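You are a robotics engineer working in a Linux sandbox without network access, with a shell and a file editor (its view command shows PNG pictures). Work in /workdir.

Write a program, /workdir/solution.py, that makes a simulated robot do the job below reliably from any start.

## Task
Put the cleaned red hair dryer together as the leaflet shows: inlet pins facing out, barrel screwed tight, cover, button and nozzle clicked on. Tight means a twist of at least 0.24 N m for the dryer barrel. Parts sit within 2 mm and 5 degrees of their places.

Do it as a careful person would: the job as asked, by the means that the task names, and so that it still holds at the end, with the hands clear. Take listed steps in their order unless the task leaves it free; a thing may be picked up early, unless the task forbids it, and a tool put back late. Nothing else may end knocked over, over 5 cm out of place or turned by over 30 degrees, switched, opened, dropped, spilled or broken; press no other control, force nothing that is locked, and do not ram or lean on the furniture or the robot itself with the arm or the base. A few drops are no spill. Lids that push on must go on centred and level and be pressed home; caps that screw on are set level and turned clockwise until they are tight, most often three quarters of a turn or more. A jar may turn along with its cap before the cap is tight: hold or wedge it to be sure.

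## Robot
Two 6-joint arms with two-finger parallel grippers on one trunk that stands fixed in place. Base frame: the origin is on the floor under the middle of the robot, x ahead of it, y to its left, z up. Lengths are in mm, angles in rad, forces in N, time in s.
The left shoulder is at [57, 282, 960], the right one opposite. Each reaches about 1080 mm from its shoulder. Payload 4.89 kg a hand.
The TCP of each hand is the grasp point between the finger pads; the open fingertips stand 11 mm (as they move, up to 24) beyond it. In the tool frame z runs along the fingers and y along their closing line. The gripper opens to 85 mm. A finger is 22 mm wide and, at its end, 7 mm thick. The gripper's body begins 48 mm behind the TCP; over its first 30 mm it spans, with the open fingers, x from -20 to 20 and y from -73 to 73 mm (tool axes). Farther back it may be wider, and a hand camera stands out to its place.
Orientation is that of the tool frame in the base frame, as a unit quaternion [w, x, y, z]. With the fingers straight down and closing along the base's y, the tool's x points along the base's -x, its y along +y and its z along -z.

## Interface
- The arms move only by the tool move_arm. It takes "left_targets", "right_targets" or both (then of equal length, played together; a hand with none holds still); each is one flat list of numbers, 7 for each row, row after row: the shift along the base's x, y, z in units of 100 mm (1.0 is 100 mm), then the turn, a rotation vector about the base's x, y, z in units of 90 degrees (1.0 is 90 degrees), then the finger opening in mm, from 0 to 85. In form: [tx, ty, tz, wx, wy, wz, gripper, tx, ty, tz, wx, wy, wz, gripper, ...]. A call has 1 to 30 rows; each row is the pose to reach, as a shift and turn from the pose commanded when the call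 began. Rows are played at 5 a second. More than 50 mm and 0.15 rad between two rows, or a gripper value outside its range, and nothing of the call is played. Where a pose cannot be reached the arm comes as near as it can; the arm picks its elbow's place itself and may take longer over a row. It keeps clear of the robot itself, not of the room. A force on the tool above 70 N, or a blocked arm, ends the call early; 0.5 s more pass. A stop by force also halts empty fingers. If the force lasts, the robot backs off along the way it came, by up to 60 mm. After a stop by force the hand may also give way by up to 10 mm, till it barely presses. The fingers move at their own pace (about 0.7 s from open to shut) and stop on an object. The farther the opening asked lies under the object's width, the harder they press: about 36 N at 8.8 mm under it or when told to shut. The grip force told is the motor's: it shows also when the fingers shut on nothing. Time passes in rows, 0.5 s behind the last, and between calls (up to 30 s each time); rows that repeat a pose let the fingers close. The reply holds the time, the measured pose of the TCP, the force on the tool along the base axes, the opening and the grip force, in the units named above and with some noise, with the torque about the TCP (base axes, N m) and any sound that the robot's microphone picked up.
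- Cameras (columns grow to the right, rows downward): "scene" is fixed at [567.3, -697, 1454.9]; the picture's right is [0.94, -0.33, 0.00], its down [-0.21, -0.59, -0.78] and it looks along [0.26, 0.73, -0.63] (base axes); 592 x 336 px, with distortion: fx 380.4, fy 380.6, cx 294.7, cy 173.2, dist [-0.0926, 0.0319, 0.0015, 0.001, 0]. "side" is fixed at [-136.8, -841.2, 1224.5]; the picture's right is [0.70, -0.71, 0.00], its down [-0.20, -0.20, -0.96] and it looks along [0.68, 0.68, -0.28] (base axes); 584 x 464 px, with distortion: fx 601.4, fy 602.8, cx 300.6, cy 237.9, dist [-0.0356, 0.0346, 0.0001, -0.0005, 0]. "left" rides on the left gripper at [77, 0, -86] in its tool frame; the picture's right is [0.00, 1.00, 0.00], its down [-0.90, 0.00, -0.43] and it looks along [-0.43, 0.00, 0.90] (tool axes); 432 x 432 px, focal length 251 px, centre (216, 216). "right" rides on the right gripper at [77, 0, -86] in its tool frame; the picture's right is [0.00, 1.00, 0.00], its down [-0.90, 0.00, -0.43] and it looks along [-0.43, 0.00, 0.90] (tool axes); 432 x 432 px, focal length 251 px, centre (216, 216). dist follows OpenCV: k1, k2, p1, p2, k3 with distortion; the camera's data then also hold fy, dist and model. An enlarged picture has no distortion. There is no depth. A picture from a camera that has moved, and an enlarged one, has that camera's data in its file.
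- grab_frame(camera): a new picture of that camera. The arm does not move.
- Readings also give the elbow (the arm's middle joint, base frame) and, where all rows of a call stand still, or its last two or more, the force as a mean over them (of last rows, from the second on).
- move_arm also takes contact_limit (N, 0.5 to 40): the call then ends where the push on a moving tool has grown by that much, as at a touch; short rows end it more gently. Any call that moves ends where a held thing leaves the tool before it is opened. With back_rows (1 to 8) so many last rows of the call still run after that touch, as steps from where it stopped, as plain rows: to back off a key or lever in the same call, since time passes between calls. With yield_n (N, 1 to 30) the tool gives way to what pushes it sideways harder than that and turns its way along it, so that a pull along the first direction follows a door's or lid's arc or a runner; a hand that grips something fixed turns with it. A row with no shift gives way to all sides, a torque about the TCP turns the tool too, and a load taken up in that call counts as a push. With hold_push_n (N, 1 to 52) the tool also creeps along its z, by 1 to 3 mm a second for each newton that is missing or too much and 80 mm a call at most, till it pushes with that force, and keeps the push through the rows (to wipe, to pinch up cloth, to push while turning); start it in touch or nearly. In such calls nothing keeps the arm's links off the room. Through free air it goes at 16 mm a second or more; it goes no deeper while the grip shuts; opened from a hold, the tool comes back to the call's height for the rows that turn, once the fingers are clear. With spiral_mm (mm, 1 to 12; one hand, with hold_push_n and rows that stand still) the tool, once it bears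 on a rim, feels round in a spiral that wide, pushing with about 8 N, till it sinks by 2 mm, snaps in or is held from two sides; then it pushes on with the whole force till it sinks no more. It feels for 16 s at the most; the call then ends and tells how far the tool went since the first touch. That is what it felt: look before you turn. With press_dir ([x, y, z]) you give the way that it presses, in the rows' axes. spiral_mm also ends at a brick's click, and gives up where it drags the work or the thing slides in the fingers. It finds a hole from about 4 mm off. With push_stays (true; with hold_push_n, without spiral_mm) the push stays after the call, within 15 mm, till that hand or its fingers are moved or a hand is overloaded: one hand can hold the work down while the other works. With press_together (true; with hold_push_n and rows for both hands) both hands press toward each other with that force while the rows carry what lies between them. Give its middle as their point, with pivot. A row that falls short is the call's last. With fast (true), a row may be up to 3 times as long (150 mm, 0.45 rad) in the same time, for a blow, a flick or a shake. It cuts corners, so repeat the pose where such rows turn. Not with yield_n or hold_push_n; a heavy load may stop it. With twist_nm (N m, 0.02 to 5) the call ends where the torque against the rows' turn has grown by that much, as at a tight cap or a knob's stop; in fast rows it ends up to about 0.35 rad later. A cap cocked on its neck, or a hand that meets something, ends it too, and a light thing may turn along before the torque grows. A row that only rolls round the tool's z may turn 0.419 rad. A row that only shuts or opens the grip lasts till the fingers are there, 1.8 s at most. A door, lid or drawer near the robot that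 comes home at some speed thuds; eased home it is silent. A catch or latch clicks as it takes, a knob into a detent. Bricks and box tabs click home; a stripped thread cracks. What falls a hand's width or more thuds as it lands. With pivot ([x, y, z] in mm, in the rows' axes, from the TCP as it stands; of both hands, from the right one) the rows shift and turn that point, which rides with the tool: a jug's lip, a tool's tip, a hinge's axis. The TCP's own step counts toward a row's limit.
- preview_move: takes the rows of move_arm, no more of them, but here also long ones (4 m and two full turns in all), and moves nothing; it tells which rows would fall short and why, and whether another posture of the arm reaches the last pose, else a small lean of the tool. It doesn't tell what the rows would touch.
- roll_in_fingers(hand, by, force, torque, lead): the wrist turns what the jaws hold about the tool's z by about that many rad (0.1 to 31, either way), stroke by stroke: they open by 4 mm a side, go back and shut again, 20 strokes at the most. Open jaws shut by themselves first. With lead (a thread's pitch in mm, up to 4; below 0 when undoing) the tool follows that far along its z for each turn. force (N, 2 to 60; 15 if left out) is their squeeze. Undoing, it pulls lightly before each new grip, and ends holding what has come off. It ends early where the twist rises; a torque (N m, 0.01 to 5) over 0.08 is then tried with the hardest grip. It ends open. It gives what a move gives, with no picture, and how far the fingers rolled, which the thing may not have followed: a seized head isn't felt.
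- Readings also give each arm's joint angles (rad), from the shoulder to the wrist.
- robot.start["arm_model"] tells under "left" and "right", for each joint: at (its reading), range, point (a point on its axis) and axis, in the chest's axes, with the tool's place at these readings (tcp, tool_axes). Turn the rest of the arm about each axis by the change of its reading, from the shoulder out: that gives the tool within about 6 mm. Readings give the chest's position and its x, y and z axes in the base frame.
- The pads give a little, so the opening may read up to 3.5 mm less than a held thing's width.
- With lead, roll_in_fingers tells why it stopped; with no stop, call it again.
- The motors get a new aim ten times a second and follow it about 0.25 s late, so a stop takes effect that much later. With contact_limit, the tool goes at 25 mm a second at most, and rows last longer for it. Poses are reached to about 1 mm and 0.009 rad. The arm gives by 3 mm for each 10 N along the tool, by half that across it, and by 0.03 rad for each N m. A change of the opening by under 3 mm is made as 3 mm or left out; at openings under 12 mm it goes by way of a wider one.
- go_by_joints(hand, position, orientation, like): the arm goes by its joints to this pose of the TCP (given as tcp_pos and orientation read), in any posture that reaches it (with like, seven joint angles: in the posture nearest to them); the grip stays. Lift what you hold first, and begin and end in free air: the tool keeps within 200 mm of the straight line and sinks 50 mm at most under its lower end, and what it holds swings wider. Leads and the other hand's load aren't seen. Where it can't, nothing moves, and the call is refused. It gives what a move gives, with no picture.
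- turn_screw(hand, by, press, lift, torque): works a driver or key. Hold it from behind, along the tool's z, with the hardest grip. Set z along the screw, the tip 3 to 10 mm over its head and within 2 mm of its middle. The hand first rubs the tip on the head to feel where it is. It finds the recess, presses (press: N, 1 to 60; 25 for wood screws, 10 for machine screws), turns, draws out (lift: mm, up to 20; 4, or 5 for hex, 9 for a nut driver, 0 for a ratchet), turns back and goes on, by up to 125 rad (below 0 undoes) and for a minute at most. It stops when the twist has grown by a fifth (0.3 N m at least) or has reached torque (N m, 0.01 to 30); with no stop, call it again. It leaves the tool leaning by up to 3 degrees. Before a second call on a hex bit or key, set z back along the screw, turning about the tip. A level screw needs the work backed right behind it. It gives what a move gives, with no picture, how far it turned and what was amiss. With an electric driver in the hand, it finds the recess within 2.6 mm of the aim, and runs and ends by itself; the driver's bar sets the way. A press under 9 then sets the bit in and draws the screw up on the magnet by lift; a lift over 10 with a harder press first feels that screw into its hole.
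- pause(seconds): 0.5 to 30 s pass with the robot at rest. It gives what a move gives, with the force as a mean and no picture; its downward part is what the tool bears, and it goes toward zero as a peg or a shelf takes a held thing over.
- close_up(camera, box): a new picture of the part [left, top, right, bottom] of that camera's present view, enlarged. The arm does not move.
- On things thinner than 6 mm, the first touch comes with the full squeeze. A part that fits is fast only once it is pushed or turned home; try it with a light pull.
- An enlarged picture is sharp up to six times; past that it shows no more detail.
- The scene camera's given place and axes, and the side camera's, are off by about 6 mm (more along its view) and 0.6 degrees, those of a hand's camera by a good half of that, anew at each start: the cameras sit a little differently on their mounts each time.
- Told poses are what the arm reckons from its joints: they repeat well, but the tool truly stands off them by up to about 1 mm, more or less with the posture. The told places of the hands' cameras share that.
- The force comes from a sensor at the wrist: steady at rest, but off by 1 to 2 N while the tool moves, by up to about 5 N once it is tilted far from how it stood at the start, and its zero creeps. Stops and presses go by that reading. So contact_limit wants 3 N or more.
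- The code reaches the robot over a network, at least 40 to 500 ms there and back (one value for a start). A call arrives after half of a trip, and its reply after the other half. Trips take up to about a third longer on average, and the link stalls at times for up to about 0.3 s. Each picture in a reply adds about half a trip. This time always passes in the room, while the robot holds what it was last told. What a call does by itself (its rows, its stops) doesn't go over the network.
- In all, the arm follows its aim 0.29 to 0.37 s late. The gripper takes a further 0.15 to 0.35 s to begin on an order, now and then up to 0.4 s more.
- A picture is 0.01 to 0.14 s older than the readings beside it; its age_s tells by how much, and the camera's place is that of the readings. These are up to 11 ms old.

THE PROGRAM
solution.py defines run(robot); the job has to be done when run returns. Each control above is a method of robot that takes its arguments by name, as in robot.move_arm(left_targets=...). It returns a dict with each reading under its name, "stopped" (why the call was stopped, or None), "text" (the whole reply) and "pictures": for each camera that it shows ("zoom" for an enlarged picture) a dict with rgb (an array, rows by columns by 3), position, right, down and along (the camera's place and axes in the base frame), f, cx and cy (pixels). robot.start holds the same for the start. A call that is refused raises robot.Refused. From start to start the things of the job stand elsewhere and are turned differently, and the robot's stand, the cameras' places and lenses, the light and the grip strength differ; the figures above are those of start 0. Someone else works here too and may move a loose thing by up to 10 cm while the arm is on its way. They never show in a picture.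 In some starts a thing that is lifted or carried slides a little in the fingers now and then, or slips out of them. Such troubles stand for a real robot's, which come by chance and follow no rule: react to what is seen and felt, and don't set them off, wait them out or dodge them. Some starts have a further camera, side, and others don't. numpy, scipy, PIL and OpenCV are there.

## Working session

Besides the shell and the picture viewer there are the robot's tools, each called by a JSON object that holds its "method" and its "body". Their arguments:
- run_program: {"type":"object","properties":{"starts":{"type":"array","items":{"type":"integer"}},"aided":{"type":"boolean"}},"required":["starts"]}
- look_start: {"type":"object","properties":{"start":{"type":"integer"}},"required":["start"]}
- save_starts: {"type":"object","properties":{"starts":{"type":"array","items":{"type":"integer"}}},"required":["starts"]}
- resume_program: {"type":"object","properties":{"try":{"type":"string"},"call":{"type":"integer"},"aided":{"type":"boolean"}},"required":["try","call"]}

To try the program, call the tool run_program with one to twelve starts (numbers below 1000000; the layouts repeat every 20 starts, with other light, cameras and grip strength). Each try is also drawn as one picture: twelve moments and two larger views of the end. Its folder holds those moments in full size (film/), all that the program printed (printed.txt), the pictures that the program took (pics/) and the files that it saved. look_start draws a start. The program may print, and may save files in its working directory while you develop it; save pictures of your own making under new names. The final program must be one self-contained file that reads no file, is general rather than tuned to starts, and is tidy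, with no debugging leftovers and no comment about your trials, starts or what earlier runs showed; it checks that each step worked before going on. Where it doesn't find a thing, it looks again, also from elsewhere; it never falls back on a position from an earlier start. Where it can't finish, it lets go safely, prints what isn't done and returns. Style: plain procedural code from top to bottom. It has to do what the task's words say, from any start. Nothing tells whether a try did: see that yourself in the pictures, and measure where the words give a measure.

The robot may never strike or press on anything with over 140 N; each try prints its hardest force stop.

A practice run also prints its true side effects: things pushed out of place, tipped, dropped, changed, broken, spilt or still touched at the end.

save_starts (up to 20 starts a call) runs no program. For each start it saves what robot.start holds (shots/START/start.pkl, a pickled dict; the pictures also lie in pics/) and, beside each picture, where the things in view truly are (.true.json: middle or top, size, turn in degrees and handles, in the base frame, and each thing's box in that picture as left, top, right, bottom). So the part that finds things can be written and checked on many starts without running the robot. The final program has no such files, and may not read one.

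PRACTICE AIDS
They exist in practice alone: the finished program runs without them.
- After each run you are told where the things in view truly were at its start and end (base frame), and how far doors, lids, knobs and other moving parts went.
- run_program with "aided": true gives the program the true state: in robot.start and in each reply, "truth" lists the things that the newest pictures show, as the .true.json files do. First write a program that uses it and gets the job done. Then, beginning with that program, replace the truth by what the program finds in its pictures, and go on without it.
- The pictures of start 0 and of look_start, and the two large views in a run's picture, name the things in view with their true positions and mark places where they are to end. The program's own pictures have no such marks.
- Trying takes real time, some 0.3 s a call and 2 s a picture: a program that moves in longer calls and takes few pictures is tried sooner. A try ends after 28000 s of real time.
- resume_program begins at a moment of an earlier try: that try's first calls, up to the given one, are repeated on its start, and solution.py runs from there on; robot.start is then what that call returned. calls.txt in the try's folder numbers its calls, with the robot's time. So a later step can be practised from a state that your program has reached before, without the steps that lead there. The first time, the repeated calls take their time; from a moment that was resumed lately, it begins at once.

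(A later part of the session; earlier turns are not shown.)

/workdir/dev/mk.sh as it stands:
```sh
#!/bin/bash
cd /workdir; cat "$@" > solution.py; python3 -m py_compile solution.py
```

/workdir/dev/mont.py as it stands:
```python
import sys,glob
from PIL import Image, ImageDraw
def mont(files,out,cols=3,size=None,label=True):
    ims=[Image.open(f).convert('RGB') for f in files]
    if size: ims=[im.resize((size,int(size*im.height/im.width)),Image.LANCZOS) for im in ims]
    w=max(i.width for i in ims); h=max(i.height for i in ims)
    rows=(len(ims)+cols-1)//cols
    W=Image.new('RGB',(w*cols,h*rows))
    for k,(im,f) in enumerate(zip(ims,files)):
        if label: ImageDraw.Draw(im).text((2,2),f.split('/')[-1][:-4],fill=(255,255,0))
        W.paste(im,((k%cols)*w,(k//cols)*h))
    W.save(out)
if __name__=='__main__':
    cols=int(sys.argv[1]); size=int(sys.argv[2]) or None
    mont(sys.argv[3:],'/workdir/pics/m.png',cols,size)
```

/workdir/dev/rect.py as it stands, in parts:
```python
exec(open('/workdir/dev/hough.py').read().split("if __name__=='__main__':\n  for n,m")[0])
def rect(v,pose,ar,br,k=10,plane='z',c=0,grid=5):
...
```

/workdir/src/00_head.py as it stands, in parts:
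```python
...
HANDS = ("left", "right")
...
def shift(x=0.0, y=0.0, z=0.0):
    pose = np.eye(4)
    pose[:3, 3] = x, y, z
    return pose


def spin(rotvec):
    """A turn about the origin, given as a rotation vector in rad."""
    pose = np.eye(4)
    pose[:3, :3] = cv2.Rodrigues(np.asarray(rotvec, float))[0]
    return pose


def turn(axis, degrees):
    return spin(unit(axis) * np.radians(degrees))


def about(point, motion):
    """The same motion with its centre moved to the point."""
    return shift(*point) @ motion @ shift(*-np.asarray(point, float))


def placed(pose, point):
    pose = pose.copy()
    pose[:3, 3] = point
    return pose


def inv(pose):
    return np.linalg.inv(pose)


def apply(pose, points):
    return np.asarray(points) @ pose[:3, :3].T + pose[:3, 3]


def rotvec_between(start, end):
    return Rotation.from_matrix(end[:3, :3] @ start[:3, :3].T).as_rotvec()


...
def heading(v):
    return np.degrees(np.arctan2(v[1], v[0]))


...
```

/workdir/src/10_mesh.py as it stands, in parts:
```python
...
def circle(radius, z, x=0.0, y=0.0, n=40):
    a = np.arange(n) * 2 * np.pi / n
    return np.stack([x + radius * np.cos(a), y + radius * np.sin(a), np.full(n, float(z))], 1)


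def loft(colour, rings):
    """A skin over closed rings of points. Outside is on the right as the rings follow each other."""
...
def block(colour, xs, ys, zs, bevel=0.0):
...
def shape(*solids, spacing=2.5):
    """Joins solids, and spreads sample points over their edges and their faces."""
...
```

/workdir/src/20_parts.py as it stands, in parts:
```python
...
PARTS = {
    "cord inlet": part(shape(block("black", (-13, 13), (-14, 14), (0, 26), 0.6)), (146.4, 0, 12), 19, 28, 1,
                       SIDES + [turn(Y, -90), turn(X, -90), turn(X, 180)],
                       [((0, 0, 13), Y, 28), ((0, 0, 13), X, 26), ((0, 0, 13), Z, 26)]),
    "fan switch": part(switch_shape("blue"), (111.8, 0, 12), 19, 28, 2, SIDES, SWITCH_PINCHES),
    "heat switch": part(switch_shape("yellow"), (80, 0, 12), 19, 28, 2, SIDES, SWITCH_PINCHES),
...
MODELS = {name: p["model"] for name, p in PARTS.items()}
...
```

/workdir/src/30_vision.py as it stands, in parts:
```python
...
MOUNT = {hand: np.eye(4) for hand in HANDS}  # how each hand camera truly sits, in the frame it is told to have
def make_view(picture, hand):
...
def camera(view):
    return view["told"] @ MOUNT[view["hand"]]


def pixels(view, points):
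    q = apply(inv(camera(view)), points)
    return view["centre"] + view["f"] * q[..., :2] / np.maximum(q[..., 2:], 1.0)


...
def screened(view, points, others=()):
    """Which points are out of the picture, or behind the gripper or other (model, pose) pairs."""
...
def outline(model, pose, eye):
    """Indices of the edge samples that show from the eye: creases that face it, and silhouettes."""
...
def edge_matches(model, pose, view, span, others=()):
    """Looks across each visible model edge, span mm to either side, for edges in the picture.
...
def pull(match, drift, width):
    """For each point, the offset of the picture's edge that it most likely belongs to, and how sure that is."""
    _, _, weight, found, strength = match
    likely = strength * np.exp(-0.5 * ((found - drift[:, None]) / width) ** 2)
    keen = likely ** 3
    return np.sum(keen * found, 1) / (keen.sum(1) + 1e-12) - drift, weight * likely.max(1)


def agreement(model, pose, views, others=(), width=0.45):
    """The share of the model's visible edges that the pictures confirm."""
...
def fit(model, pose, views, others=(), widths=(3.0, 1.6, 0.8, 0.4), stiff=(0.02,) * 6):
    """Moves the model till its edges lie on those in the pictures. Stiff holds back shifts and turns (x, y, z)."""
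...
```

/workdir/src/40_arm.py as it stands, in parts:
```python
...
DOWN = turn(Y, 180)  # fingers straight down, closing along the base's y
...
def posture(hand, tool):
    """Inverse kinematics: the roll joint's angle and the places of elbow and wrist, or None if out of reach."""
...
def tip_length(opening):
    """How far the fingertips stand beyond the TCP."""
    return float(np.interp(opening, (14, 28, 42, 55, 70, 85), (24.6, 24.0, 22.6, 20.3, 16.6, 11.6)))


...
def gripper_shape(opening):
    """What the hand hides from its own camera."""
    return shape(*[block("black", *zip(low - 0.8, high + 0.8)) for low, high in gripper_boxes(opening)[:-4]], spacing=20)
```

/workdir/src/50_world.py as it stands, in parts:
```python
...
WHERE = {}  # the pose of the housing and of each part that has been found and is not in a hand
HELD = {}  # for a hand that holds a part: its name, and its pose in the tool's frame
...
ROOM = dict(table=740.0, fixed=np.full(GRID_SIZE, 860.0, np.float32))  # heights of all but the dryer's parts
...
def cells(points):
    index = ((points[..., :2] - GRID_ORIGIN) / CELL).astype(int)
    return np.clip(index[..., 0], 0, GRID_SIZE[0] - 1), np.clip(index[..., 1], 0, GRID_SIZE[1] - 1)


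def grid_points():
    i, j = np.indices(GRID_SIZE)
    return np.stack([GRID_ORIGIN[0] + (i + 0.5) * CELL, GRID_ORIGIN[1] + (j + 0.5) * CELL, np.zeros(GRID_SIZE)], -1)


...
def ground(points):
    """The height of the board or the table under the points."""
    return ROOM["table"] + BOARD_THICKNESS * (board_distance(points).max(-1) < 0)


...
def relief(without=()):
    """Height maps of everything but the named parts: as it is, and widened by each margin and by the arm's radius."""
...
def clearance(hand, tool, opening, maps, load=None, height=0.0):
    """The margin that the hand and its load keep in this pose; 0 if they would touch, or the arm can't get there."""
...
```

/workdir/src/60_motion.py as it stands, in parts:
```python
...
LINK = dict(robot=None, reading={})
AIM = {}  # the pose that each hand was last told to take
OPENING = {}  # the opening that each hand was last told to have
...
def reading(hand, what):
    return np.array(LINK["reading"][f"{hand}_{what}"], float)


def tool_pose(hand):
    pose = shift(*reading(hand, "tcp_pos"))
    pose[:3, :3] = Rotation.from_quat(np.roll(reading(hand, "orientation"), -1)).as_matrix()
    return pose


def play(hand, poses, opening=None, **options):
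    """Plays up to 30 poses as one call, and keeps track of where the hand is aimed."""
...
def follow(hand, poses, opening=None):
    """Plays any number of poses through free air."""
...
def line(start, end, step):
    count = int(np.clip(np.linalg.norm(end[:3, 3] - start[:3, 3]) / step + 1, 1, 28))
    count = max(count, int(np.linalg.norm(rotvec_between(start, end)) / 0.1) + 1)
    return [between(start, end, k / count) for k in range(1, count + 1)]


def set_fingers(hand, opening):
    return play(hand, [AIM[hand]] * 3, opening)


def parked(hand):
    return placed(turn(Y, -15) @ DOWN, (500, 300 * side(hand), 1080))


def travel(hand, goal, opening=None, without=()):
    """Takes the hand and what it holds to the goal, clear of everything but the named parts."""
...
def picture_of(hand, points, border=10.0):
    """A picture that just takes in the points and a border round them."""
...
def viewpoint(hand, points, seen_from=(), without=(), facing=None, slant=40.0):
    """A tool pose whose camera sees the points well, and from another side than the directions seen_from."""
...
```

View /workdir/start0/pics/000_scene.png

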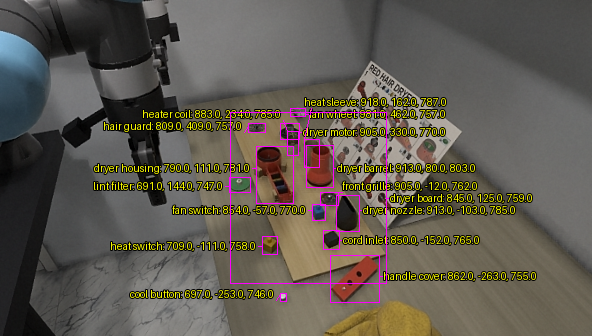

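```bash
cd /workdir && cat > dev/e4.py <<'EOF'

import pickle
def raw(v): return {k:(x.astype(np.uint8) if k=='rgb' else x) for k,x in v.items() if k not in ('gx','gy','screens')}
np.set_printoptions(precision=2,suppress=True,linewidth=150)
LOG=[]
def draw(items,view):
    im=np.clip(255*(view['rgb']/255)**0.75,0,255).astype(np.uint8).copy()
    for model,pose in items:
        i=outline(model,pose,camera(view)[:3,3]); P=apply(pose,model['points'][i]); P=P[~screened(view,P,[it for it in items if it[0] is not model])]
        for u,v in pixels(view,P): cv2.circle(im,(int(u*4-2),int(v*4-2)),4,(0,255,255),-1,cv2.LINE_AA,2)
    return im
def snap(tag,items,view):
    cv2.imwrite(f'o{len(LOG):03d}_{tag.replace(" ","_")}.png',draw(items,view)[...,::-1]); LOG.append((tag,raw(view),dict(WHERE),dict(HELD)))
    pickle.dump(LOG,open('log.pkl','wb'))
def skin(name): return apply(WHERE[name],MODELS[name]['skin'])
def fmt(p): return f"{p[:3,3]} z{p[:3,2]} yaw {heading(p[:3,0]):.1f}"
DONE=[]
def refine(hand,name,guesses):
    seen,views=[],[]
    for k in range(2):
        tool,ray=viewpoint(hand,skin(name),seen,[name]); seen.append(ray); travel(hand,tool); views.append(picture_of(hand,skin(name),12))
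    fits=[fit(MODELS[name],g,views) for g in guesses]
    sc=[agreement(MODELS[name],f,views) for f in fits]
    WHERE[name]=fits[int(np.argmax(sc))]
    print(name,'refined',fmt(WHERE[name]),max(sc))
    return views
def top_grips(name):
    p=PARTS[name]
    return [turn(Z,yaw)@placed(DOWN,(0,0,p['grip']+tip_length(p['width']))) for yaw in (range(0,360,15) if p['folds']==0 else (0,180))]
def take(hand,name,views):
    p=PARTS[name]; maps=relief([name]); best=None
    for G in top_grips(name):
        tool=WHERE[name]@G; op=p['width']+12
        m=min(clearance(hand,tool@shift(z=-d),op,maps) for d in (0,15,30))
        if m: 
            c=-min(m,7)+abs(posture(hand,tool)['roll'])/100
            if best is None or c<best[0]: best=c,G
    G=best[1]; tool=WHERE[name]@G
    travel(hand,tool@shift(z=-35),op)
    v=picture_of(hand,skin(name)); WHERE[name]=fit(MODELS[name],WHERE[name],views+[v],widths=(1.5,.8,.4)); snap('pre '+name,[(MODELS[name],WHERE[name])],v)
    tool=WHERE[name]@G
    r=play(hand,line(AIM[hand],tool,4),contact_limit=4); print('  down',r['stopped'],apply(inv(tool),tool_pose(hand)[:3,3]))
    r=set_fingers(hand,p['width']-9); print('  grip',reading(hand,'width'),reading(hand,'grip_force'),reading(hand,'ft_force'))
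    HELD[hand]=(name,inv(tool_pose(hand))@WHERE.pop(name))
    follow(hand,line(AIM[hand],shift(z=25)@AIM[hand],8))
def in_hand(hand):
    name,pose=HELD[hand]; tool=tool_pose(hand)
    v=picture_of(hand,apply(tool@pose,MODELS[name]['skin']))
    local=dict(v,told=inv(tool)@v['told'],screens=[(v['screens'][0][0],np.eye(4))])
    new=fit(MODELS[name],pose,[local],widths=(2,1.2,.7,.4),stiff=(.5,.5,3,3,.5,1))
    print('  in hand',fmt(pose),'->',fmt(new),agreement(MODELS[name],new,[local]),reading(hand,'width'))
    HELD[hand]=(name,new); snap('held '+name,[(MODELS[name],tool@new)],v)
def look_housing(hand,tag):
    v=picture_of(hand,skin('housing'))
    others=[(MODELS[n],WHERE[n]) for n in DONE]+([(MODELS[HELD[hand][0]],tool_pose(hand)@HELD[hand][1])] if hand in HELD else [])
    new=fit(MODELS['housing'],WHERE['housing'],[v],others,widths=(1.5,.8,.4),stiff=(.5,.5,1e4,1e5,1e5,1))
    print('  housing',fmt(new),agreement(MODELS['housing'],new,[v],others))
    snap('housing '+tag,[(MODELS['housing'],new)]+others,v)
    WHERE['housing']=new
def insert(hand,name):
    p=PARTS[name]; H=WHERE['housing']
    yaws=range(0,360,10) if p['folds']==0 else (0,180)[:p['folds']]
    opts=[(abs(posture(hand,H@p['seat']@turn(Z,y)@inv(HELD[hand][1]))['roll']+(40 if p['folds']==0 else 0)),y) for y in yaws if posture(hand,H@p['seat']@turn(Z,y)@inv(HELD[hand][1]))]
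    yaw=min(opts)[1]
    def goal(up): return shift(z=up)@WHERE['housing']@p['seat']@turn(Z,yaw)@inv(HELD[hand][1])
    maps=relief(); under=apply(goal(0)@HELD[hand][1],MODELS[name]['skin'])
    rise=float(np.max(maps[4][cells(under)]-under[:,2]))
    travel(hand,goal(rise+25)@shift(x=-45))
    in_hand(hand); look_housing(hand,name)
    follow(hand,line(AIM[hand],goal(rise+12),15)+line(goal(rise+12),goal(rise+5),4))
    print('  rise',rise,'hover err',(tool_pose(hand)@HELD[hand][1])[:3,3]-(goal(rise+5)@HELD[hand][1])[:3,3])
    r=play(hand,line(AIM[hand],goal(-8),3),contact_limit=4)
    print('  down',r['stopped'],'|',r['text'][-200:]); print('  at',fmt(inv(WHERE['housing'])@tool_pose(hand)@HELD[hand][1]),reading(hand,'ft_force'),reading(hand,'wrist_torque'))
    snap('seated '+name,[(MODELS[name],tool_pose(hand)@HELD[hand][1])],picture_of(hand,apply(tool_pose(hand)@HELD[hand][1],MODELS[name]['skin']),20))
    return goal,rise
def release(hand,extra=8,up=45):
    name,pose=HELD[hand]
    set_fingers(hand,PARTS[name]['width']+extra)
    WHERE[name]=tool_pose(hand)@pose; del HELD[hand]; DONE.append(name)
    follow(hand,line(AIM[hand],shift(z=up)@AIM[hand],8))
    print('  truth',[(t['centre'],t['yaw'],t['tilt'],t['foot_top_z']) for t in LINK['reading']['truth'] if t['name']==name])
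def setup(robot):
    LINK.update(robot=robot,reading=dict(robot.start))
    for h in HANDS: AIM[h]=tool_pose(h); OPENING[h]=85
    MOUNT.update(pickle.loads(MOUNT0))
    T={t['name']:t for t in robot.start['truth']}
    c=T['dryer housing']['centre']; by=c[1]+14; WHERE['housing']=shift(c[0],c[1]+63.7,752)@turn(Z,-90)
    g=grid_points(); ROOM['fixed'][:]=ground(g); ROOM['fixed'][g[...,0]>1070]=1000; ROOM['fixed'][g[...,1]<c[1]-450]=870; ROOM['fixed'][g[...,1]>by+560]=2000
    for n in PARTS:
        t=T[n]; WHERE[n]=shift(*t['centre'])@turn(Z,t['yaw'])@shift(z=-t['size'][2]/2)
    return T
def guesses(n,T):
    g=[WHERE[n]]
    if T[n]['tilt']>3: g=[about(np.array(T[n]['centre']),turn(turn(Z,a)[:3,0],T[n]['tilt']))@WHERE[n] for a in range(0,360,45)]
    if n in('fan wheel','heater coil'): g=[x@turn(Z,a) for x in g for a in (0,13,26,39)]
    return g
def run(robot):
    T=setup(robot)
    for n in ['cord inlet','fan switch','heat switch','lint filter','hair guard','fan wheel','dryer motor']:
        h='left' if WHERE[n][1,3]>-100 or n not in ('cord inlet','heat switch') else 'right'
        if n=='fan switch': h='right'
        views=refine(h,n,guesses(n,T)); take(h,n,views); insert(h,n); release(h)
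    for h in HANDS: travel(h,parked(h))
EOF
python3 - <<'EOF'
import pickle,numpy as np
M=pickle.load(open('/workdir/dev/mount0.pkl','rb'))
open('/workdir/dev/m0.py','w').write("MOUNT0=%r\n"%pickle.dumps({k:np.array(v) for k,v in M.items()},protocol=2))
print(M)
EOF
dev/mk.sh src/*.py dev/m0.py dev/e4.py
```

```text
{'left': array([[ 9.99997044e-01,  2.13974348e-03, -1.15469478e-03,
        -1.08579078e+00],
       [-2.13129389e-03,  9.99971303e-01,  7.26987419e-03,
         1.08519488e+00],
       [ 1.17021731e-03, -7.26739170e-03,  9.99972907e-01,
        -3.63844264e+00],
       [ 0.00000000e+00,  0.00000000e+00,  0.00000000e+00,
         1.00000000e+00]]), 'right': array([[ 9.99999697e-01,  4.33907576e-04,  6.45629596e-04,
         1.04766318e+00],
       [-4.31563615e-04,  9.99993332e-01, -3.62622504e-03,
         5.08115586e+00],
       [-6.47198737e-04,  3.62594532e-03,  9.99993217e-01,
        -1.13127150e+00],
       [ 0.00000000e+00,  0.00000000e+00,  0.00000000e+00,
         1.00000000e+00]])}
```

{"method": "run_program", "body": {"starts": [0], "aided": true}}

```text
start 0: the program crashed; ended at 102 s after 45 calls; force stops 0; side effects: td heat is still touched; picture: runs/009_start0/film.png
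truly, at the start (base frame, mm): lint filter middle [691.0, 144.0, 747.0], turned 92.0 degrees; hair guard middle [809.0, 409.0, 757.0], turned 178.0 degrees; fan wheel middle [981.0, 462.0, 757.0], turned -42.0 degrees; dryer motor middle [905.0, 330.0, 770.0], turned -90.0 degrees; heater coil middle [883.0, 234.0, 785.0], turned -38.0 degrees; heat sleeve middle [918.0, 162.0, 787.0], turned -173.0 degrees; front grille middle [905.0, -12.0, 762.0], turned -90.0 degrees; heat switch middle [709.0, -111.0, 758.0], turned 39.0 degrees; fan switch middle [854.0, -57.0, 770.0], turned 0.0 degrees; cord inlet middle [850.0, -152.0, 765.0], turned 100.0 degrees; dryer barrel middle [913.0, 80.0, 803.0], turned -90.0 degrees; dryer nozzle middle [913.0, -103.0, 785.0], turned -90.0 degrees; handle cover middle [862.0, -263.0, 755.0], turned 26.0 degrees; cool button middle [697.0, -253.0, 746.0], turned 98.0 degrees; dryer housing middle [790.0, 111.0, 781.0], turned -90.0 degrees; dryer board middle [845.0, 125.0, 759.0], turned -90.0 degrees
truly, at the end (base frame, mm): lint filter middle [691.0, 144.0, 747.0], turned 92.0 degrees; hair guard middle [809.0, 409.0, 757.0], turned 178.0 degrees; fan wheel middle [981.0, 462.0, 757.0], turned -42.0 degrees; dryer motor middle [905.0, 330.0, 770.0], turned -90.0 degrees; heater coil middle [883.0, 234.0, 785.0], turned -38.0 degrees; heat sleeve middle [918.0, 162.0, 787.0], turned -173.0 degrees; front grille middle [905.0, -12.0, 762.0], turned -90.0 degrees; heat switch middle [708.0, -110.0, 784.0], turned 38.0 degrees; fan switch middle [790.0, 62.0, 782.0], turned 90.0 degrees; cord inlet middle [791.0, 27.0, 777.0], turned -90.0 degrees; dryer barrel middle [913.0, 80.0, 803.0], turned -90.0 degrees; dryer nozzle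 middle [913.0, -103.0, 785.0], turned -90.0 degrees; handle cover middle [862.0, -263.0, 755.0], turned 26.0 degrees; cool button middle [697.0, -253.0, 746.0], turned 98.0 degrees; dryer housing middle [790.0, 110.0, 781.0], turned -90.0 degrees; dryer board middle [845.0, 125.0, 759.0], turned -90.0 degrees
z[-0.01  0.02 -1.  ] yaw 0.0 0.6088175836638926 27.9
  housing [788.73 175.71 752.  ] z[-0.  0.  1.] yaw -89.7 0.2756979296668173
  rise 18.0 hover err [0.13 0.28 0.11]
  down stopped in row 10 (right hand): the force on the tool changed by as much as was asked; the commanded pose now lies on the row's line, as far along as the tool got | 0], [0.0, 1.0, 0.0], [0.0, 0.0, 1.0]]
stopped in row 10 (right hand): the force on the tool changed by as much as was asked; the commanded pose now lies on the row's line, as far along as the tool got
  at [145.92  -0.36  14.21] z[-0. -0.  1.] yaw -0.0 [-0.8 -0.4 -0.5] [ 0.06 -0.09  0.01]
  truth [([791.0, 27.0, 777.0], -90.0, 0, [764.0, 790.0])]
fan switch refined [853.12 -57.18 753.26] z[-0.01  0.02  1.  ] yaw -1.1 0.7010712308190282
  down None [-0.45 -1.09 -0.72]
  grip 27.9 28.8 [-0.3  0.1 -0.9]
  in hand [ 0.28  1.15 43.62] z[ 0. -0. -1.] yaw 179.9 -> [-2.4   2.07 42.79] z[-0.03 -0.02 -1.  ] yaw -180.0 0.61150639609946 27.9
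  housing [788.46 175.53 752.01] z[-0.  0.  1.] yaw -89.9 0.37064585209841316
  rise 18.000060954707806 hover err [-0.18 -0.33  0.15]
  down stopped in row 10 (right hand): the force on the tool changed by as much as was asked; the commanded pose now lies on the row's line, as far along as the tool got | 0], [0.0, 1.0, 0.0], [0.0, 0.0, 1.0]]
stopped in row 10 (right hand): the force on the tool changed by as much as was asked; the commanded pose now lies on the row's line, as far along as the tool got
  at [112.05  -0.08  14.24] z[-0.  0.  1.] yaw -179.8 [0.  0.1 0.6] [-0.01  0.01  0.02]
  truth [([790.0, 62.0, 782.0], 90.0, 0, [764.0, 801.0])]
heat switch refined [ 707.84 -110.91  742.64] z[0.   0.01 1.  ] yaw 38.4 0.6546689309020178
  down None [-0.26 -0.06  0.01]
  grip 27.9 28.4 [-0.5  0.2 -0.2]
Traceback (most recent call last):
  File "solution.py", line 858, in run
    views=refine(h,n,guesses(n,T)); take(h,n,views); insert(h,n); release(h)
                                                     ~~~~~~^^^^^
  File "solution.py", line 824, in insert
    travel(hand,goal(rise+25)@shift(x=-45))
    ~~~~~~^^^^^^^^^^^^^^^^^^^^^^^^^^^^^^^^^
  File "solution.py", line 689, in travel
    raise Trouble(f"the {hand} arm has no clear way")
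<run_path>.Trouble: the right arm has no clear way
```

```bash
cd /workdir && cat runs/009_start0/printed.txt | cut -c1-200 | head -20; ls runs/009_start0; python3 dev/mont.py 4 400 runs/009_start0/o00[0-7]*.png
```

```text
cord inlet refined [ 849.77 -151.43  753.9 ] z[-0.01 -0.02  1.  ] yaw 100.1 0.7959396822893772
  down None [ 0.03 -0.01  0.38]
  grip 27.9 35.4 [-0.1 -0.6 -0.1]
  in hand [-0.15 -0.11 42.91] z[ 0.  0. -1.] yaw 0.2 -> [-2.92  1.68 43.03] z[-0.01  0.02 -1.  ] yaw 0.0 0.6088175836638926 27.9
  housing [788.73 175.71 752.  ] z[-0.  0.  1.] yaw -89.7 0.2756979296668173
  rise 18.0 hover err [0.13 0.28 0.11]
  down stopped in row 10 (right hand): the force on the tool changed by as much as was asked; the commanded pose now lies on the row's line, as far along as the tool got | 0], [0.0, 1.0, 0.0], [0.0, 0
stopped in row 10 (right hand): the force on the tool changed by as much as was asked; the commanded pose now lies on the row's line, as far along as the tool got
  at [145.92  -0.36  14.21] z[-0. -0.  1.] yaw -0.0 [-0.8 -0.4 -0.5] [ 0.06 -0.09  0.01]
  truth [([791.0, 27.0, 777.0], -90.0, 0, [764.0, 790.0])]
fan switch refined [853.12 -57.18 753.26] z[-0.01  0.02  1.  ] yaw -1.1 0.7010712308190282
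  down None [-0.45 -1.09 -0.72]
  grip 27.9 28.8 [-0.3  0.1 -0.9]
  in hand [ 0.28  1.15 43.62] z[ 0. -0. -1.] yaw 179.9 -> [-2.4   2.07 42.79] z[-0.03 -0.02 -1.  ] yaw -180.0 0.61150639609946 27.9
  housing [788.46 175.53 752.01] z[-0.  0.  1.] yaw -89.9 0.37064585209841316
  rise 18.000060954707806 hover err [-0.18 -0.33  0.15]
  down stopped in row 10 (right hand): the force on the tool changed by as much as was asked; the commanded pose now lies on the row's line, as far along as the tool got | 0], [0.0, 1.0, 0.0], [0.0, 0
stopped in row 10 (right hand): the force on the tool changed by as much as was asked; the commanded pose now lies on the row's line, as far along as the tool got
  at [112.05  -0.08  14.24] z[-0.  0.  1.] yaw -179.8 [0.  0.1 0.6] [-0.01  0.01  0.02]
  truth [([790.0, 62.0, 782.0], 90.0, 0, [764.0, 801.0])]
calls.txt
film
film.png
log.pkl
o000_pre_cord_inlet.png
o001_held_cord_inlet.png
o002_housing_cord_inlet.png
o003_seated_cord_inlet.png
o004_pre_fan_switch.png
o005_held_fan_switch.png
o006_housing_fan_switch.png
o007_seated_fan_switch.png
o008_pre_heat_switch.png
pics
printed.txt
solution.py
```

View /workdir/pics/m.png

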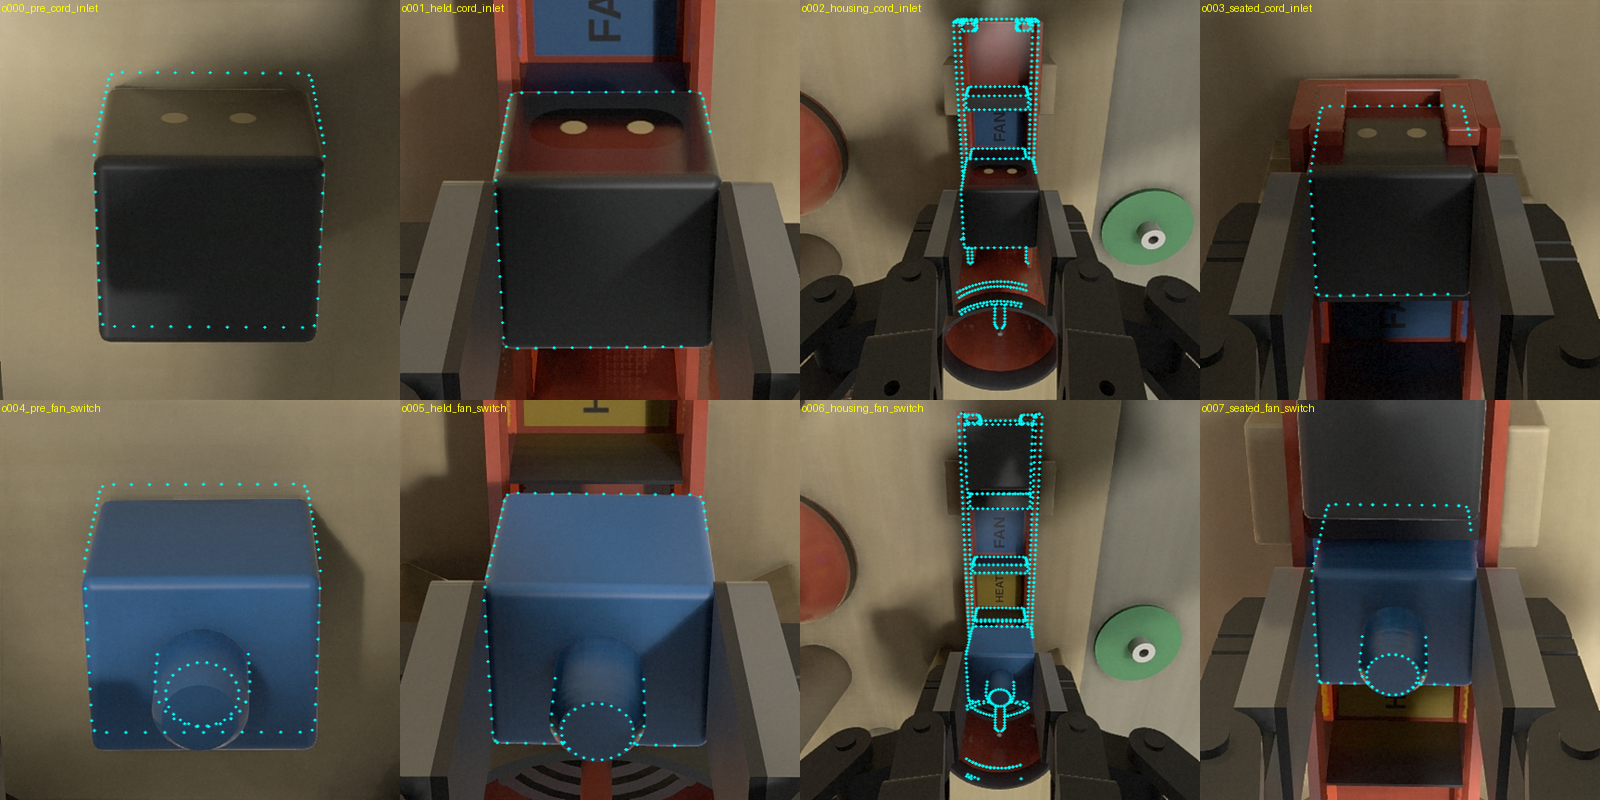

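```bash
cd /workdir && cat > dev/off.py <<'EOF'
# offline helpers
import pickle,glob,time,sys
for f in sorted(glob.glob('/workdir/src/*.py')): exec(open(f).read())
np.set_printoptions(precision=2,suppress=True,linewidth=170)
def cook(r):
    c=r['told']; v=make_view(dict(right=c[:3,0],down=c[:3,1],along=c[:3,2],position=c[:3,3],rgb=r['rgb'],f=r['f'],cx=r['centre'][0],cy=r['centre'][1]),r['hand'])
    v['tool'],v['width']=r['tool'],r['width']; v['screens']=[(gripper_shape(round(v['width'])),v['tool'])]
    return v
def load(n): return pickle.load(open(f'/workdir/runs/008_start{n}/data.pkl','rb'))
STARTS=[3,5,6,7,11,12,14,15,18,19]
def draw(items,view,gamma=.75,occl=False):
    im=np.clip(255*(view['rgb']/255)**gamma,0,255).astype(np.uint8).copy()
    for model,pose in items:
        i=outline(model,pose,camera(view)[:3,3]); P=apply(pose,model['points'][i])
        if occl: P=P[~screened(view,P,[it for it in items if it[0] is not model])]
        for u,v in pixels(view,P): cv2.circle(im,(int(u*4-2),int(v*4-2)),4,(0,255,255),-1,cv2.LINE_AA,2)
    return im
def show(rows,scale=.7,name='m'):
    h=max(i.shape[0] for r in rows for i in r); w=max(i.shape[1] for r in rows for i in r); n=max(len(r) for r in rows)
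    pad=lambda i: np.pad(i,((0,h-i.shape[0]),(0,w-i.shape[1]),(0,0)))
    im=np.vstack([np.hstack([pad(i) for i in r]+[np.zeros((h,w,3),np.uint8)]*(n-len(r))) for r in rows]); cv2.imwrite(f'/workdir/pics/{name}.png',cv2.resize(im[...,::-1],None,fx=scale,fy=scale,interpolation=cv2.INTER_AREA))
def fmt(p): return f"{p[:3,3]} z{p[:3,2]} yaw {heading(p[:3,0]):.1f}"
EOF
cat > /tmp/a.py <<'EOF'
exec(open('/workdir/dev/off.py').read())
rows=[]
for n in (3,11):
    T,D=load(n); r=[]
    for v in D['fingers left']:
        v=cook(v); print(v['rgb'].shape,v['f'],v['width'],(inv(v['tool'])@v['told'])[:3]); r.append(draw([],v,.6))
    rows.append(r)
show(rows,1)
EOF
python3 /tmp/a.py
```

```text
(432, 432, 3) 398.7 85.1 [[  0.    -0.9   -0.43  76.46]
 [  1.     0.    -0.    -1.2 ]
 [  0.    -0.43   0.9  -85.71]]
(432, 432, 3) 903.7 30.4 [[  0.    -0.9   -0.43  76.46]
 [  1.     0.    -0.    -1.2 ]
 [  0.    -0.43   0.9  -85.71]]
(432, 432, 3) 398.7 85.3 [[ -0.    -0.9   -0.43  75.7 ]
 [  1.    -0.    -0.     1.15]
 [  0.    -0.43   0.9  -85.7 ]]
(432, 432, 3) 903.7 29.7 [[ -0.    -0.9   -0.43  75.7 ]
 [  1.    -0.    -0.     1.15]
 [  0.    -0.43   0.9  -85.7 ]]
```

View /workdir/pics/m.png

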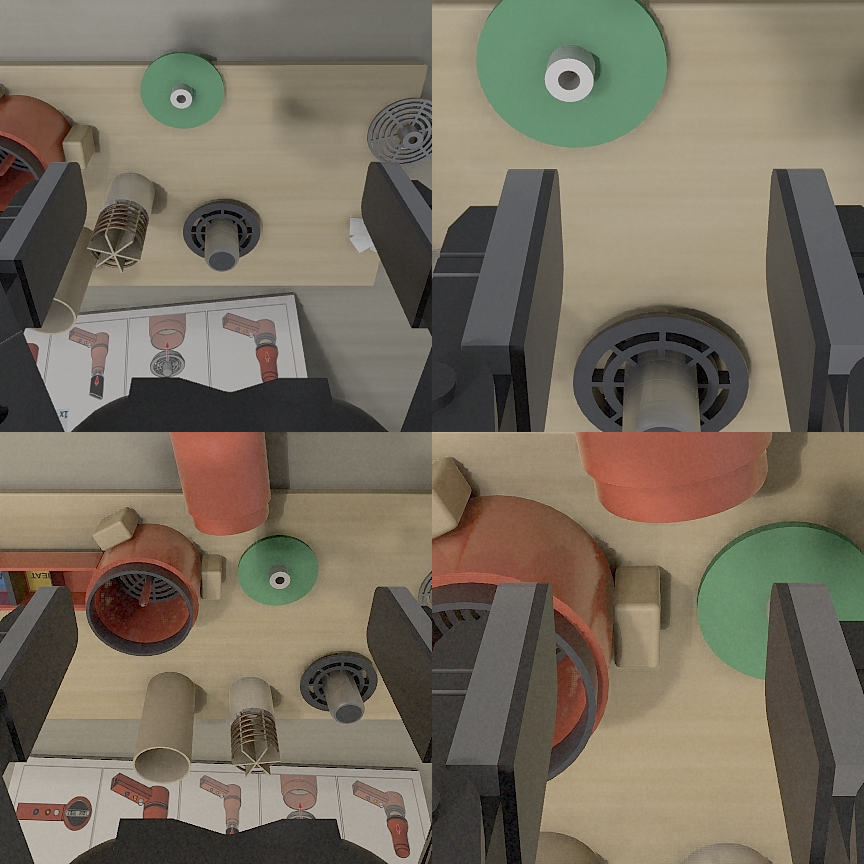

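```bash
cd /workdir && cat > /tmp/a.py <<'EOF'
exec(open('/workdir/dev/off.py').read())
def pads(w,t):
    return shape(*[block('b',(-11,11),sorted((s*(w/2+a),s*(w/2+b))),(t-37.5,t)) for s in (1,-1) for a,b in ((0,1.2),(1.2,7.5))],spacing=1.5)
rows=[]
for n,h in ((3,'left'),):
    T,D=load(n); r=[]
    vs=[cook(v) for v in D['fingers '+h]]
    loc=[dict(v,told=inv(v['tool'])@v['told'],screens=[]) for v in vs]
    for v in loc:
        m=pads(v['width'],tip_length(v['width'])); p=fit(m,np.eye(4),[v],widths=(5,3,2,1,.5,.3),stiff=(.02,.02,.02,10,10,10)); print(fmt(p),agreement(m,p,[v]))
        r.append(cv2.resize(draw([(m,p)],v,.5)[120:,:],None,fx=2,fy=2,interpolation=cv2.INTER_CUBIC))
    rows.append(r)
show(rows,1)
EOF
python3 /tmp/a.py
```

```text
[-1.39  1.03 -0.79] z[-0.01  0.01  1.  ] yaw -0.7 0.6274642814072974
[-1.12  1.13 -1.28] z[-0.04  0.    1.  ] yaw -0.4 0.6400862266633909
```

View /workdir/pics/m.png

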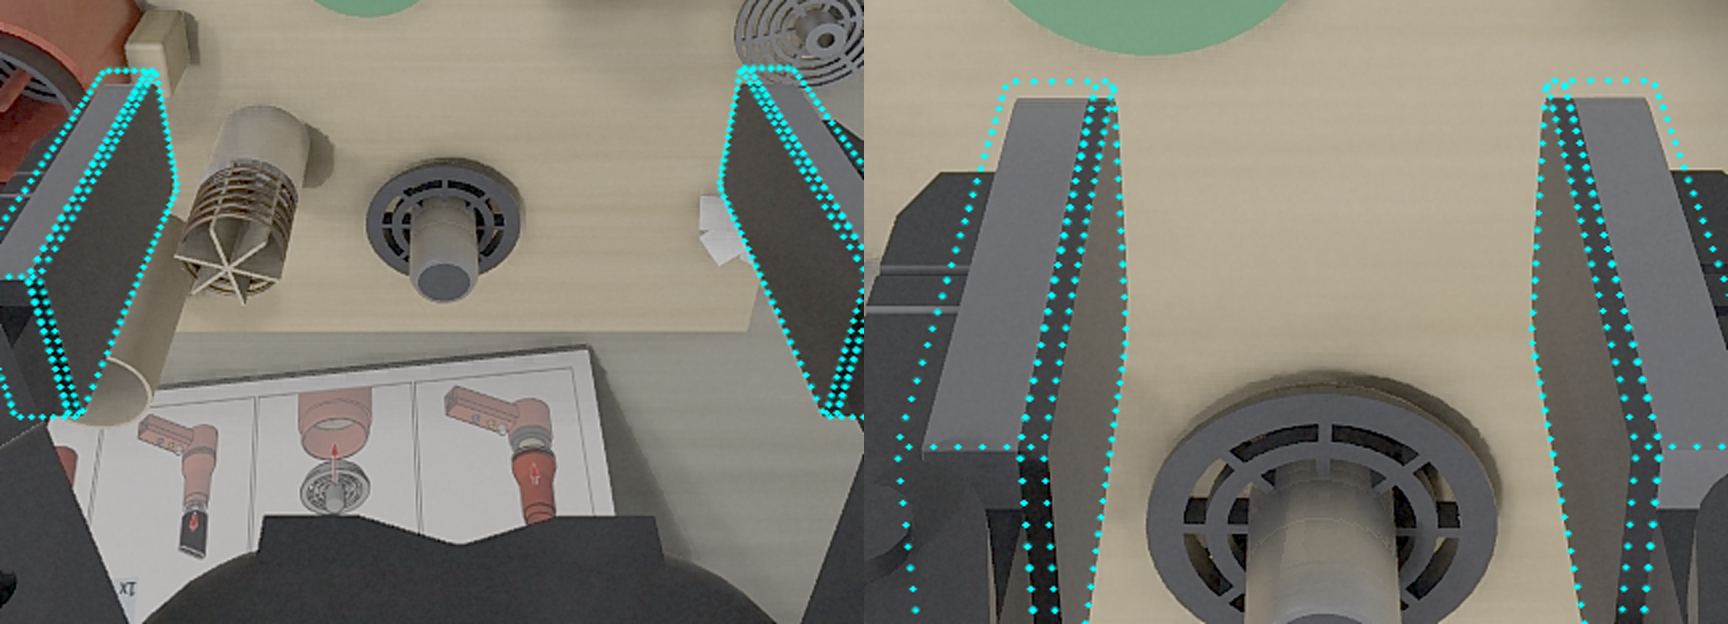

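```bash
cd /workdir && cat > dev/padfit.py <<'EOF'
exec(open('/workdir/dev/off.py').read())
def prism(outline_xz,y0,y1):
    o=np.array(outline_xz,float); mid=o.mean(0)
    ring=lambda y,k:[(mid[0]+k*(x-mid[0]),y,mid[1]+k*(z-mid[1])) for x,z in o]
    return loft('black',[ring(y0,0),ring(y0,1),ring(y1,1),ring(y1,0)])
names=['a','cx','cz','t1','t2','L','tip85','tip30','gap85','gap30','x0']
P=np.array([11,3,1.5,1.3,6.5,37.5,11.6,23.9,0,0,0.])
def pads(w,P):
    a,cx,cz,t1,t2,L,t85,t30,g85,g30,x0=P; t,g=(t85,g85) if w>60 else (t30,g30)
    o=[(a,t-L),(-a,t-L),(-a,t-cz),(-a+cx,t),(a-cx,t),(a,t-cz)]; o=[(x+x0,z) for x,z in o]
    return shape(*[prism(o,*sorted((s*(w/2+g+p),s*(w/2+g+q)))) for s in (1,-1) for p,q in ((0,t1),(t1,t2))],spacing=1.5)
def matches_i(model,pose,view,span):
    eye=camera(view)[:3,3]; i=outline(model,pose,eye); i=i[~screened(view,apply(pose,model['points'][i]))]
    return i,edge_matches(model,pose,view,span)
cases=[]
for n in STARTS:
    T,D=load(n); c=T['dryer housing']['centre']
    for h in HANDS:
        fv=[cook(v) for v in D['fingers '+h]]; fv=[dict(v,told=inv(v['tool'])@v['told'],screens=[]) for v in fv]
        cases.append(dict(n=n,h=h,f=fv,hv=D['housing '+h],M=np.eye(4),H=shift(c[0],c[1]+63.5,752)@turn(Z,-90),H0=shift(c[0],c[1]+63.5,752)@turn(Z,-90)))
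def mount_lever(v,m):
    cam=camera(v); q=apply(inv(cam),m[0]); a=m[1]@cam[:3,:3]
    return -np.hstack([a,np.cross(q,a)/300])
K=len(P)
def step(width,free,use_housing=True):
    global P
    S=np.eye(K)*1.; sb=np.zeros(K); keep=[]
    for c in cases:
        MOUNT[c['h']]=c['M']; ms=[]
        for v in c['f']:
            model=pads(v['width'],P); i,m=matches_i(model,np.eye(4),v,3*width)
            L=np.zeros((len(i),10+K)); L[:,:6]=mount_lever(v,m)
            for k in np.nonzero(free)[0]:
                d=np.zeros(K); d[k]=1e-4; m2=pads(v['width'],P+d)
                if m2['points'].shape==model['points'].shape: L[:,10+k]=np.sum((m2['points'][i]-model['points'][i])*m[1],1)/1e-4
            ms.append((m,L,1))
        if use_housing:
          for v in c['hv']:
            v=cook(v); m=edge_matches(MODELS['housing'],c['H'],v,3*width)
            if not m: continue
            L=np.zeros((len(m[0]),10+K)); L[:,:6]=mount_lever(v,m); L[:,6:9]=m[1]; L[:,9]=np.cross(m[0]-c['H'][:3,3],m[1])[:,2]/30
            ms.append((m,L,.15))
        ch=np.zeros(10+K)
        for it in range(5):
            A=np.eye(10+K)*.3; b=-ch*.3
            for m,L,s in ms:
                o,w=pull(m,L@ch,width); A+=s*L.T@(L*w[:,None]); b+=s*L.T@(o*w)
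            ch[:10]+=np.linalg.solve(A[:10,:10],b[:10])
        G=np.linalg.solve(A[:10,:10],A[:10,10:]); S+=A[10:,10:]-A[10:,:10]@G; sb+=b[10:]-G.T@b[:10]; keep.append((ch,G))
    dP=np.linalg.solve(S,sb)*free*1.3; P=P+dP
    for c,(ch,G) in zip(cases,keep):
        ch=ch[:10]-G@dP
        c['M']=c['M']@shift(*ch[:3])@spin(ch[3:6]/300); c['H']=shift(*ch[6:9])@about(c['H'][:3,3],spin([0,0,ch[9]/30]))@c['H']
    print(width,dict(zip(names,P.round(2))),flush=True)
if __name__=='__main__':
    for w in (4,3,2,1.2): step(w,np.zeros(K),False)
    for w in (2,1.2): step(w,np.zeros(K))
    for w in (.8,.6,.5,.4,.4,.3,.3,.25): step(w,np.ones(K))
    for c in cases:
        MOUNT[c['h']]=c['M']
        print(c['n'],c['h'],c['M'][:3,3],np.degrees(rotvec_between(np.eye(4),c['M'])),'H',c['H'][:3,3]-c['H0'][:3,3],round(heading(c['H'][:3,0]),2),
          [round(agreement(pads(v['width'],P),np.eye(4),[v],width=.25),2) for v in c['f']],round(agreement(MODELS['housing'],c['H'],[cook(v) for v in c['hv']]),2))
    pickle.dump((P,{(c['n'],c['h']):(c['M'],c['H']) for c in cases}),open('/workdir/dev/mounts.pkl','wb'))
    rows=[]
    for c in (cases[0],cases[9]):
        MOUNT[c['h']]=c['M']; rows.append([cv2.resize(draw([(pads(v['width'],P),np.eye(4))],v,.5)[120:,:],None,fx=2,fy=2,interpolation=cv2.INTER_CUBIC) for v in c['f']])
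    show(rows,.9)
EOF
time python3 dev/padfit.py | sed 's/np.float64//g'
```

```text
4 {'a': (11.0), 'cx': (3.0), 'cz': (1.5), 't1': (1.3), 't2': (6.5), 'L': (37.5), 'tip85': (11.6), 'tip30': (23.9), 'gap85': (0.0), 'gap30': (0.0), 'x0': (0.0)}
3 {'a': (11.0), 'cx': (3.0), 'cz': (1.5), 't1': (1.3), 't2': (6.5), 'L': (37.5), 'tip85': (11.6), 'tip30': (23.9), 'gap85': (0.0), 'gap30': (0.0), 'x0': (0.0)}
2 {'a': (11.0), 'cx': (3.0), 'cz': (1.5), 't1': (1.3), 't2': (6.5), 'L': (37.5), 'tip85': (11.6), 'tip30': (23.9), 'gap85': (0.0), 'gap30': (0.0), 'x0': (0.0)}
1.2 {'a': (11.0), 'cx': (3.0), 'cz': (1.5), 't1': (1.3), 't2': (6.5), 'L': (37.5), 'tip85': (11.6), 'tip30': (23.9), 'gap85': (0.0), 'gap30': (0.0), 'x0': (0.0)}
2 {'a': (11.0), 'cx': (3.0), 'cz': (1.5), 't1': (1.3), 't2': (6.5), 'L': (37.5), 'tip85': (11.6), 'tip30': (23.9), 'gap85': (0.0), 'gap30': (0.0), 'x0': (0.0)}
1.2 {'a': (11.0), 'cx': (3.0), 'cz': (1.5), 't1': (1.3), 't2': (6.5), 'L': (37.5), 'tip85': (11.6), 'tip30': (23.9), 'gap85': (0.0), 'gap30': (0.0), 'x0': (0.0)}
0.8 {'a': (11.06), 'cx': (3.09), 'cz': (3.15), 't1': (1.41), 't2': (6.51), 'L': (37.5), 'tip85': (12.01), 'tip30': (24.35), 'gap85': (0.16), 'gap30': (0.11), 'x0': (0.06)}
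0.6 {'a': (10.94), 'cx': (2.99), 'cz': (3.27), 't1': (1.55), 't2': (6.62), 'L': (37.34), 'tip85': (11.84), 'tip30': (24.45), 'gap85': (0.13), 'gap30': (0.08), 'x0': (0.12)}
0.5 {'a': (10.92), 'cx': (2.9), 'cz': (3.24), 't1': (1.55), 't2': (6.63), 'L': (37.34), 'tip85': (11.77), 'tip30': (24.42), 'gap85': (0.11), 'gap30': (0.08), 'x0': (0.16)}
0.4 {'a': (10.92), 'cx': (2.85), 'cz': (3.24), 't1': (1.55), 't2': (6.63), 'L': (37.33), 'tip85': (11.71), 'tip30': (24.38), 'gap85': (0.1), 'gap30': (0.08), 'x0': (0.17)}
0.4 {'a': (10.91), 'cx': (2.81), 'cz': (3.24), 't1': (1.55), 't2': (6.63), 'L': (37.31), 'tip85': (11.67), 'tip30': (24.33), 'gap85': (0.09), 'gap30': (0.07), 'x0': (0.18)}
0.3 {'a': (10.91), 'cx': (2.79), 'cz': (3.24), 't1': (1.55), 't2': (6.63), 'L': (37.3), 'tip85': (11.62), 'tip30': (24.3), 'gap85': (0.09), 'gap30': (0.07), 'x0': (0.17)}
0.3 {'a': (10.91), 'cx': (2.77), 'cz': (3.24), 't1': (1.55), 't2': (6.63), 'L': (37.29), 'tip85': (11.59), 'tip30': (24.26), 'gap85': (0.08), 'gap30': (0.07), 'x0': (0.18)}
0.25 {'a': (10.91), 'cx': (2.74), 'cz': (3.24), 't1': (1.55), 't2': (6.63), 'L': (37.27), 'tip85': (11.56), 'tip30': (24.24), 'gap85': (0.08), 'gap30': (0.07), 'x0': (0.17)}
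3 left [ 0.79 -2.12 -0.26] [-0.07 -0.91  0.24] H [ 0.3  -1.5  -1.35] -90.42 [(0.68), (0.69)] 0.6
3 right [-0.86  0.71  1.06] [ 0.79 -0.32  0.25] H [-0.99 -0.99 -1.28] -90.33 [(0.66), (0.7)] 0.55
5 left [ 1.06 -0.52  1.83] [-0.1  -0.48 -0.04] H [ 1.74 -0.62 -0.81] -90.14 [(0.71), (0.73)] 0.56
5 right [ 5.13 -3.43 -6.68] [-0.45 -0.84 -0.02] H [ 0.72 -1.08 -0.89] -90.23 [(0.71), (0.75)] 0.58
6 left [-1.02  0.66  4.89] [-0.03 -0.15  0.21] H [-0.75 -0.36 -0.69] -90.1 [(0.69), (0.8)] 0.58
6 right [1.16 0.3  3.54] [ 0.41  0.38 -0.04] H [-0.91  0.54 -0.82] -90.03 [(0.74), (0.75)] 0.6
7 left [-0.16  1.34 -2.5 ] [0.15 0.23 0.29] H [-0.46  1.58 -0.21] -89.78 [(0.69), (0.72)] 0.55
7 right [-0.77  0.6  -6.49] [-0.06  0.51  0.09] H [0.12 1.59 0.31] -89.75 [(0.66), (0.72)] 0.57
11 left [-3.4  -0.17  5.64] [-0.3   0.28 -0.01] H [ 0.66  1.05 -0.89] -89.8 [(0.62), (0.68)] 0.58
11 right [0.07 0.06 1.7 ] [-0.4   0.03  0.05] H [ 1.12 -0.24 -0.43] -90.09 [(0.76), (0.78)] 0.64
12 left [ 6.11 -2.24  4.34] [ 0.89 -0.5   0.08] H [ 0.75 -1.39  8.25] -90.73 [(0.62), (0.66)] 0.19
12 right [2.47 1.68 1.18] [0.18 0.08 0.08] H [-0.61  0.09  0.01] -90.04 [(0.63), (0.78)] 0.48
14 left [ 5.85 -2.46  2.64] [-0.13 -0.61 -0.12] H [ 1.23 -0.85 -1.23] -90.11 [(0.65), (0.72)] 0.57
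14 right [ 0.11  2.76 -2.37] [ 0.25 -0.27 -0.  ] H [-0.53 -1.   -1.79] -90.21 [(0.72), (0.74)] 0.6
15 left [ 0.97  2.92 -1.68] [ 0.47  0.19 -0.08] H [-1.03  0.45 -0.52] -90.03 [(0.74), (0.76)] 0.57
15 right [-2.56  0.23 -6.84] [0.28 0.44 0.12] H [-0.81  1.34 -0.04] -89.83 [(0.65), (0.67)] 0.55
18 left [-1.43 -0.52 -3.12] [-0.21  0.8   0.23] H [-0.06  1.77 -0.37] -89.56 [(0.67), (0.62)] 0.59
18 right [ 0.77 -2.12  1.1 ] [ 1.09 -0.32 -0.06] H [0.17 1.46 3.23] -90.01 [(0.6), (0.71)] 0.16
19 left [-2.64 -1.08 -3.8 ] [ 0.12  0.3  -0.08] H [ 0.26  1.37 -1.21] -89.82 [(0.63), (0.69)] 0.53
19 right [-3.02 -2.88 -6.96] [-0.51  0.42 -0.13] H [ 1.31  0.77 -1.07] -89.98 [(0.67), (0.75)] 0.53
real	0m45.395s
user	1m19.665s
sys	0m5.509s
```

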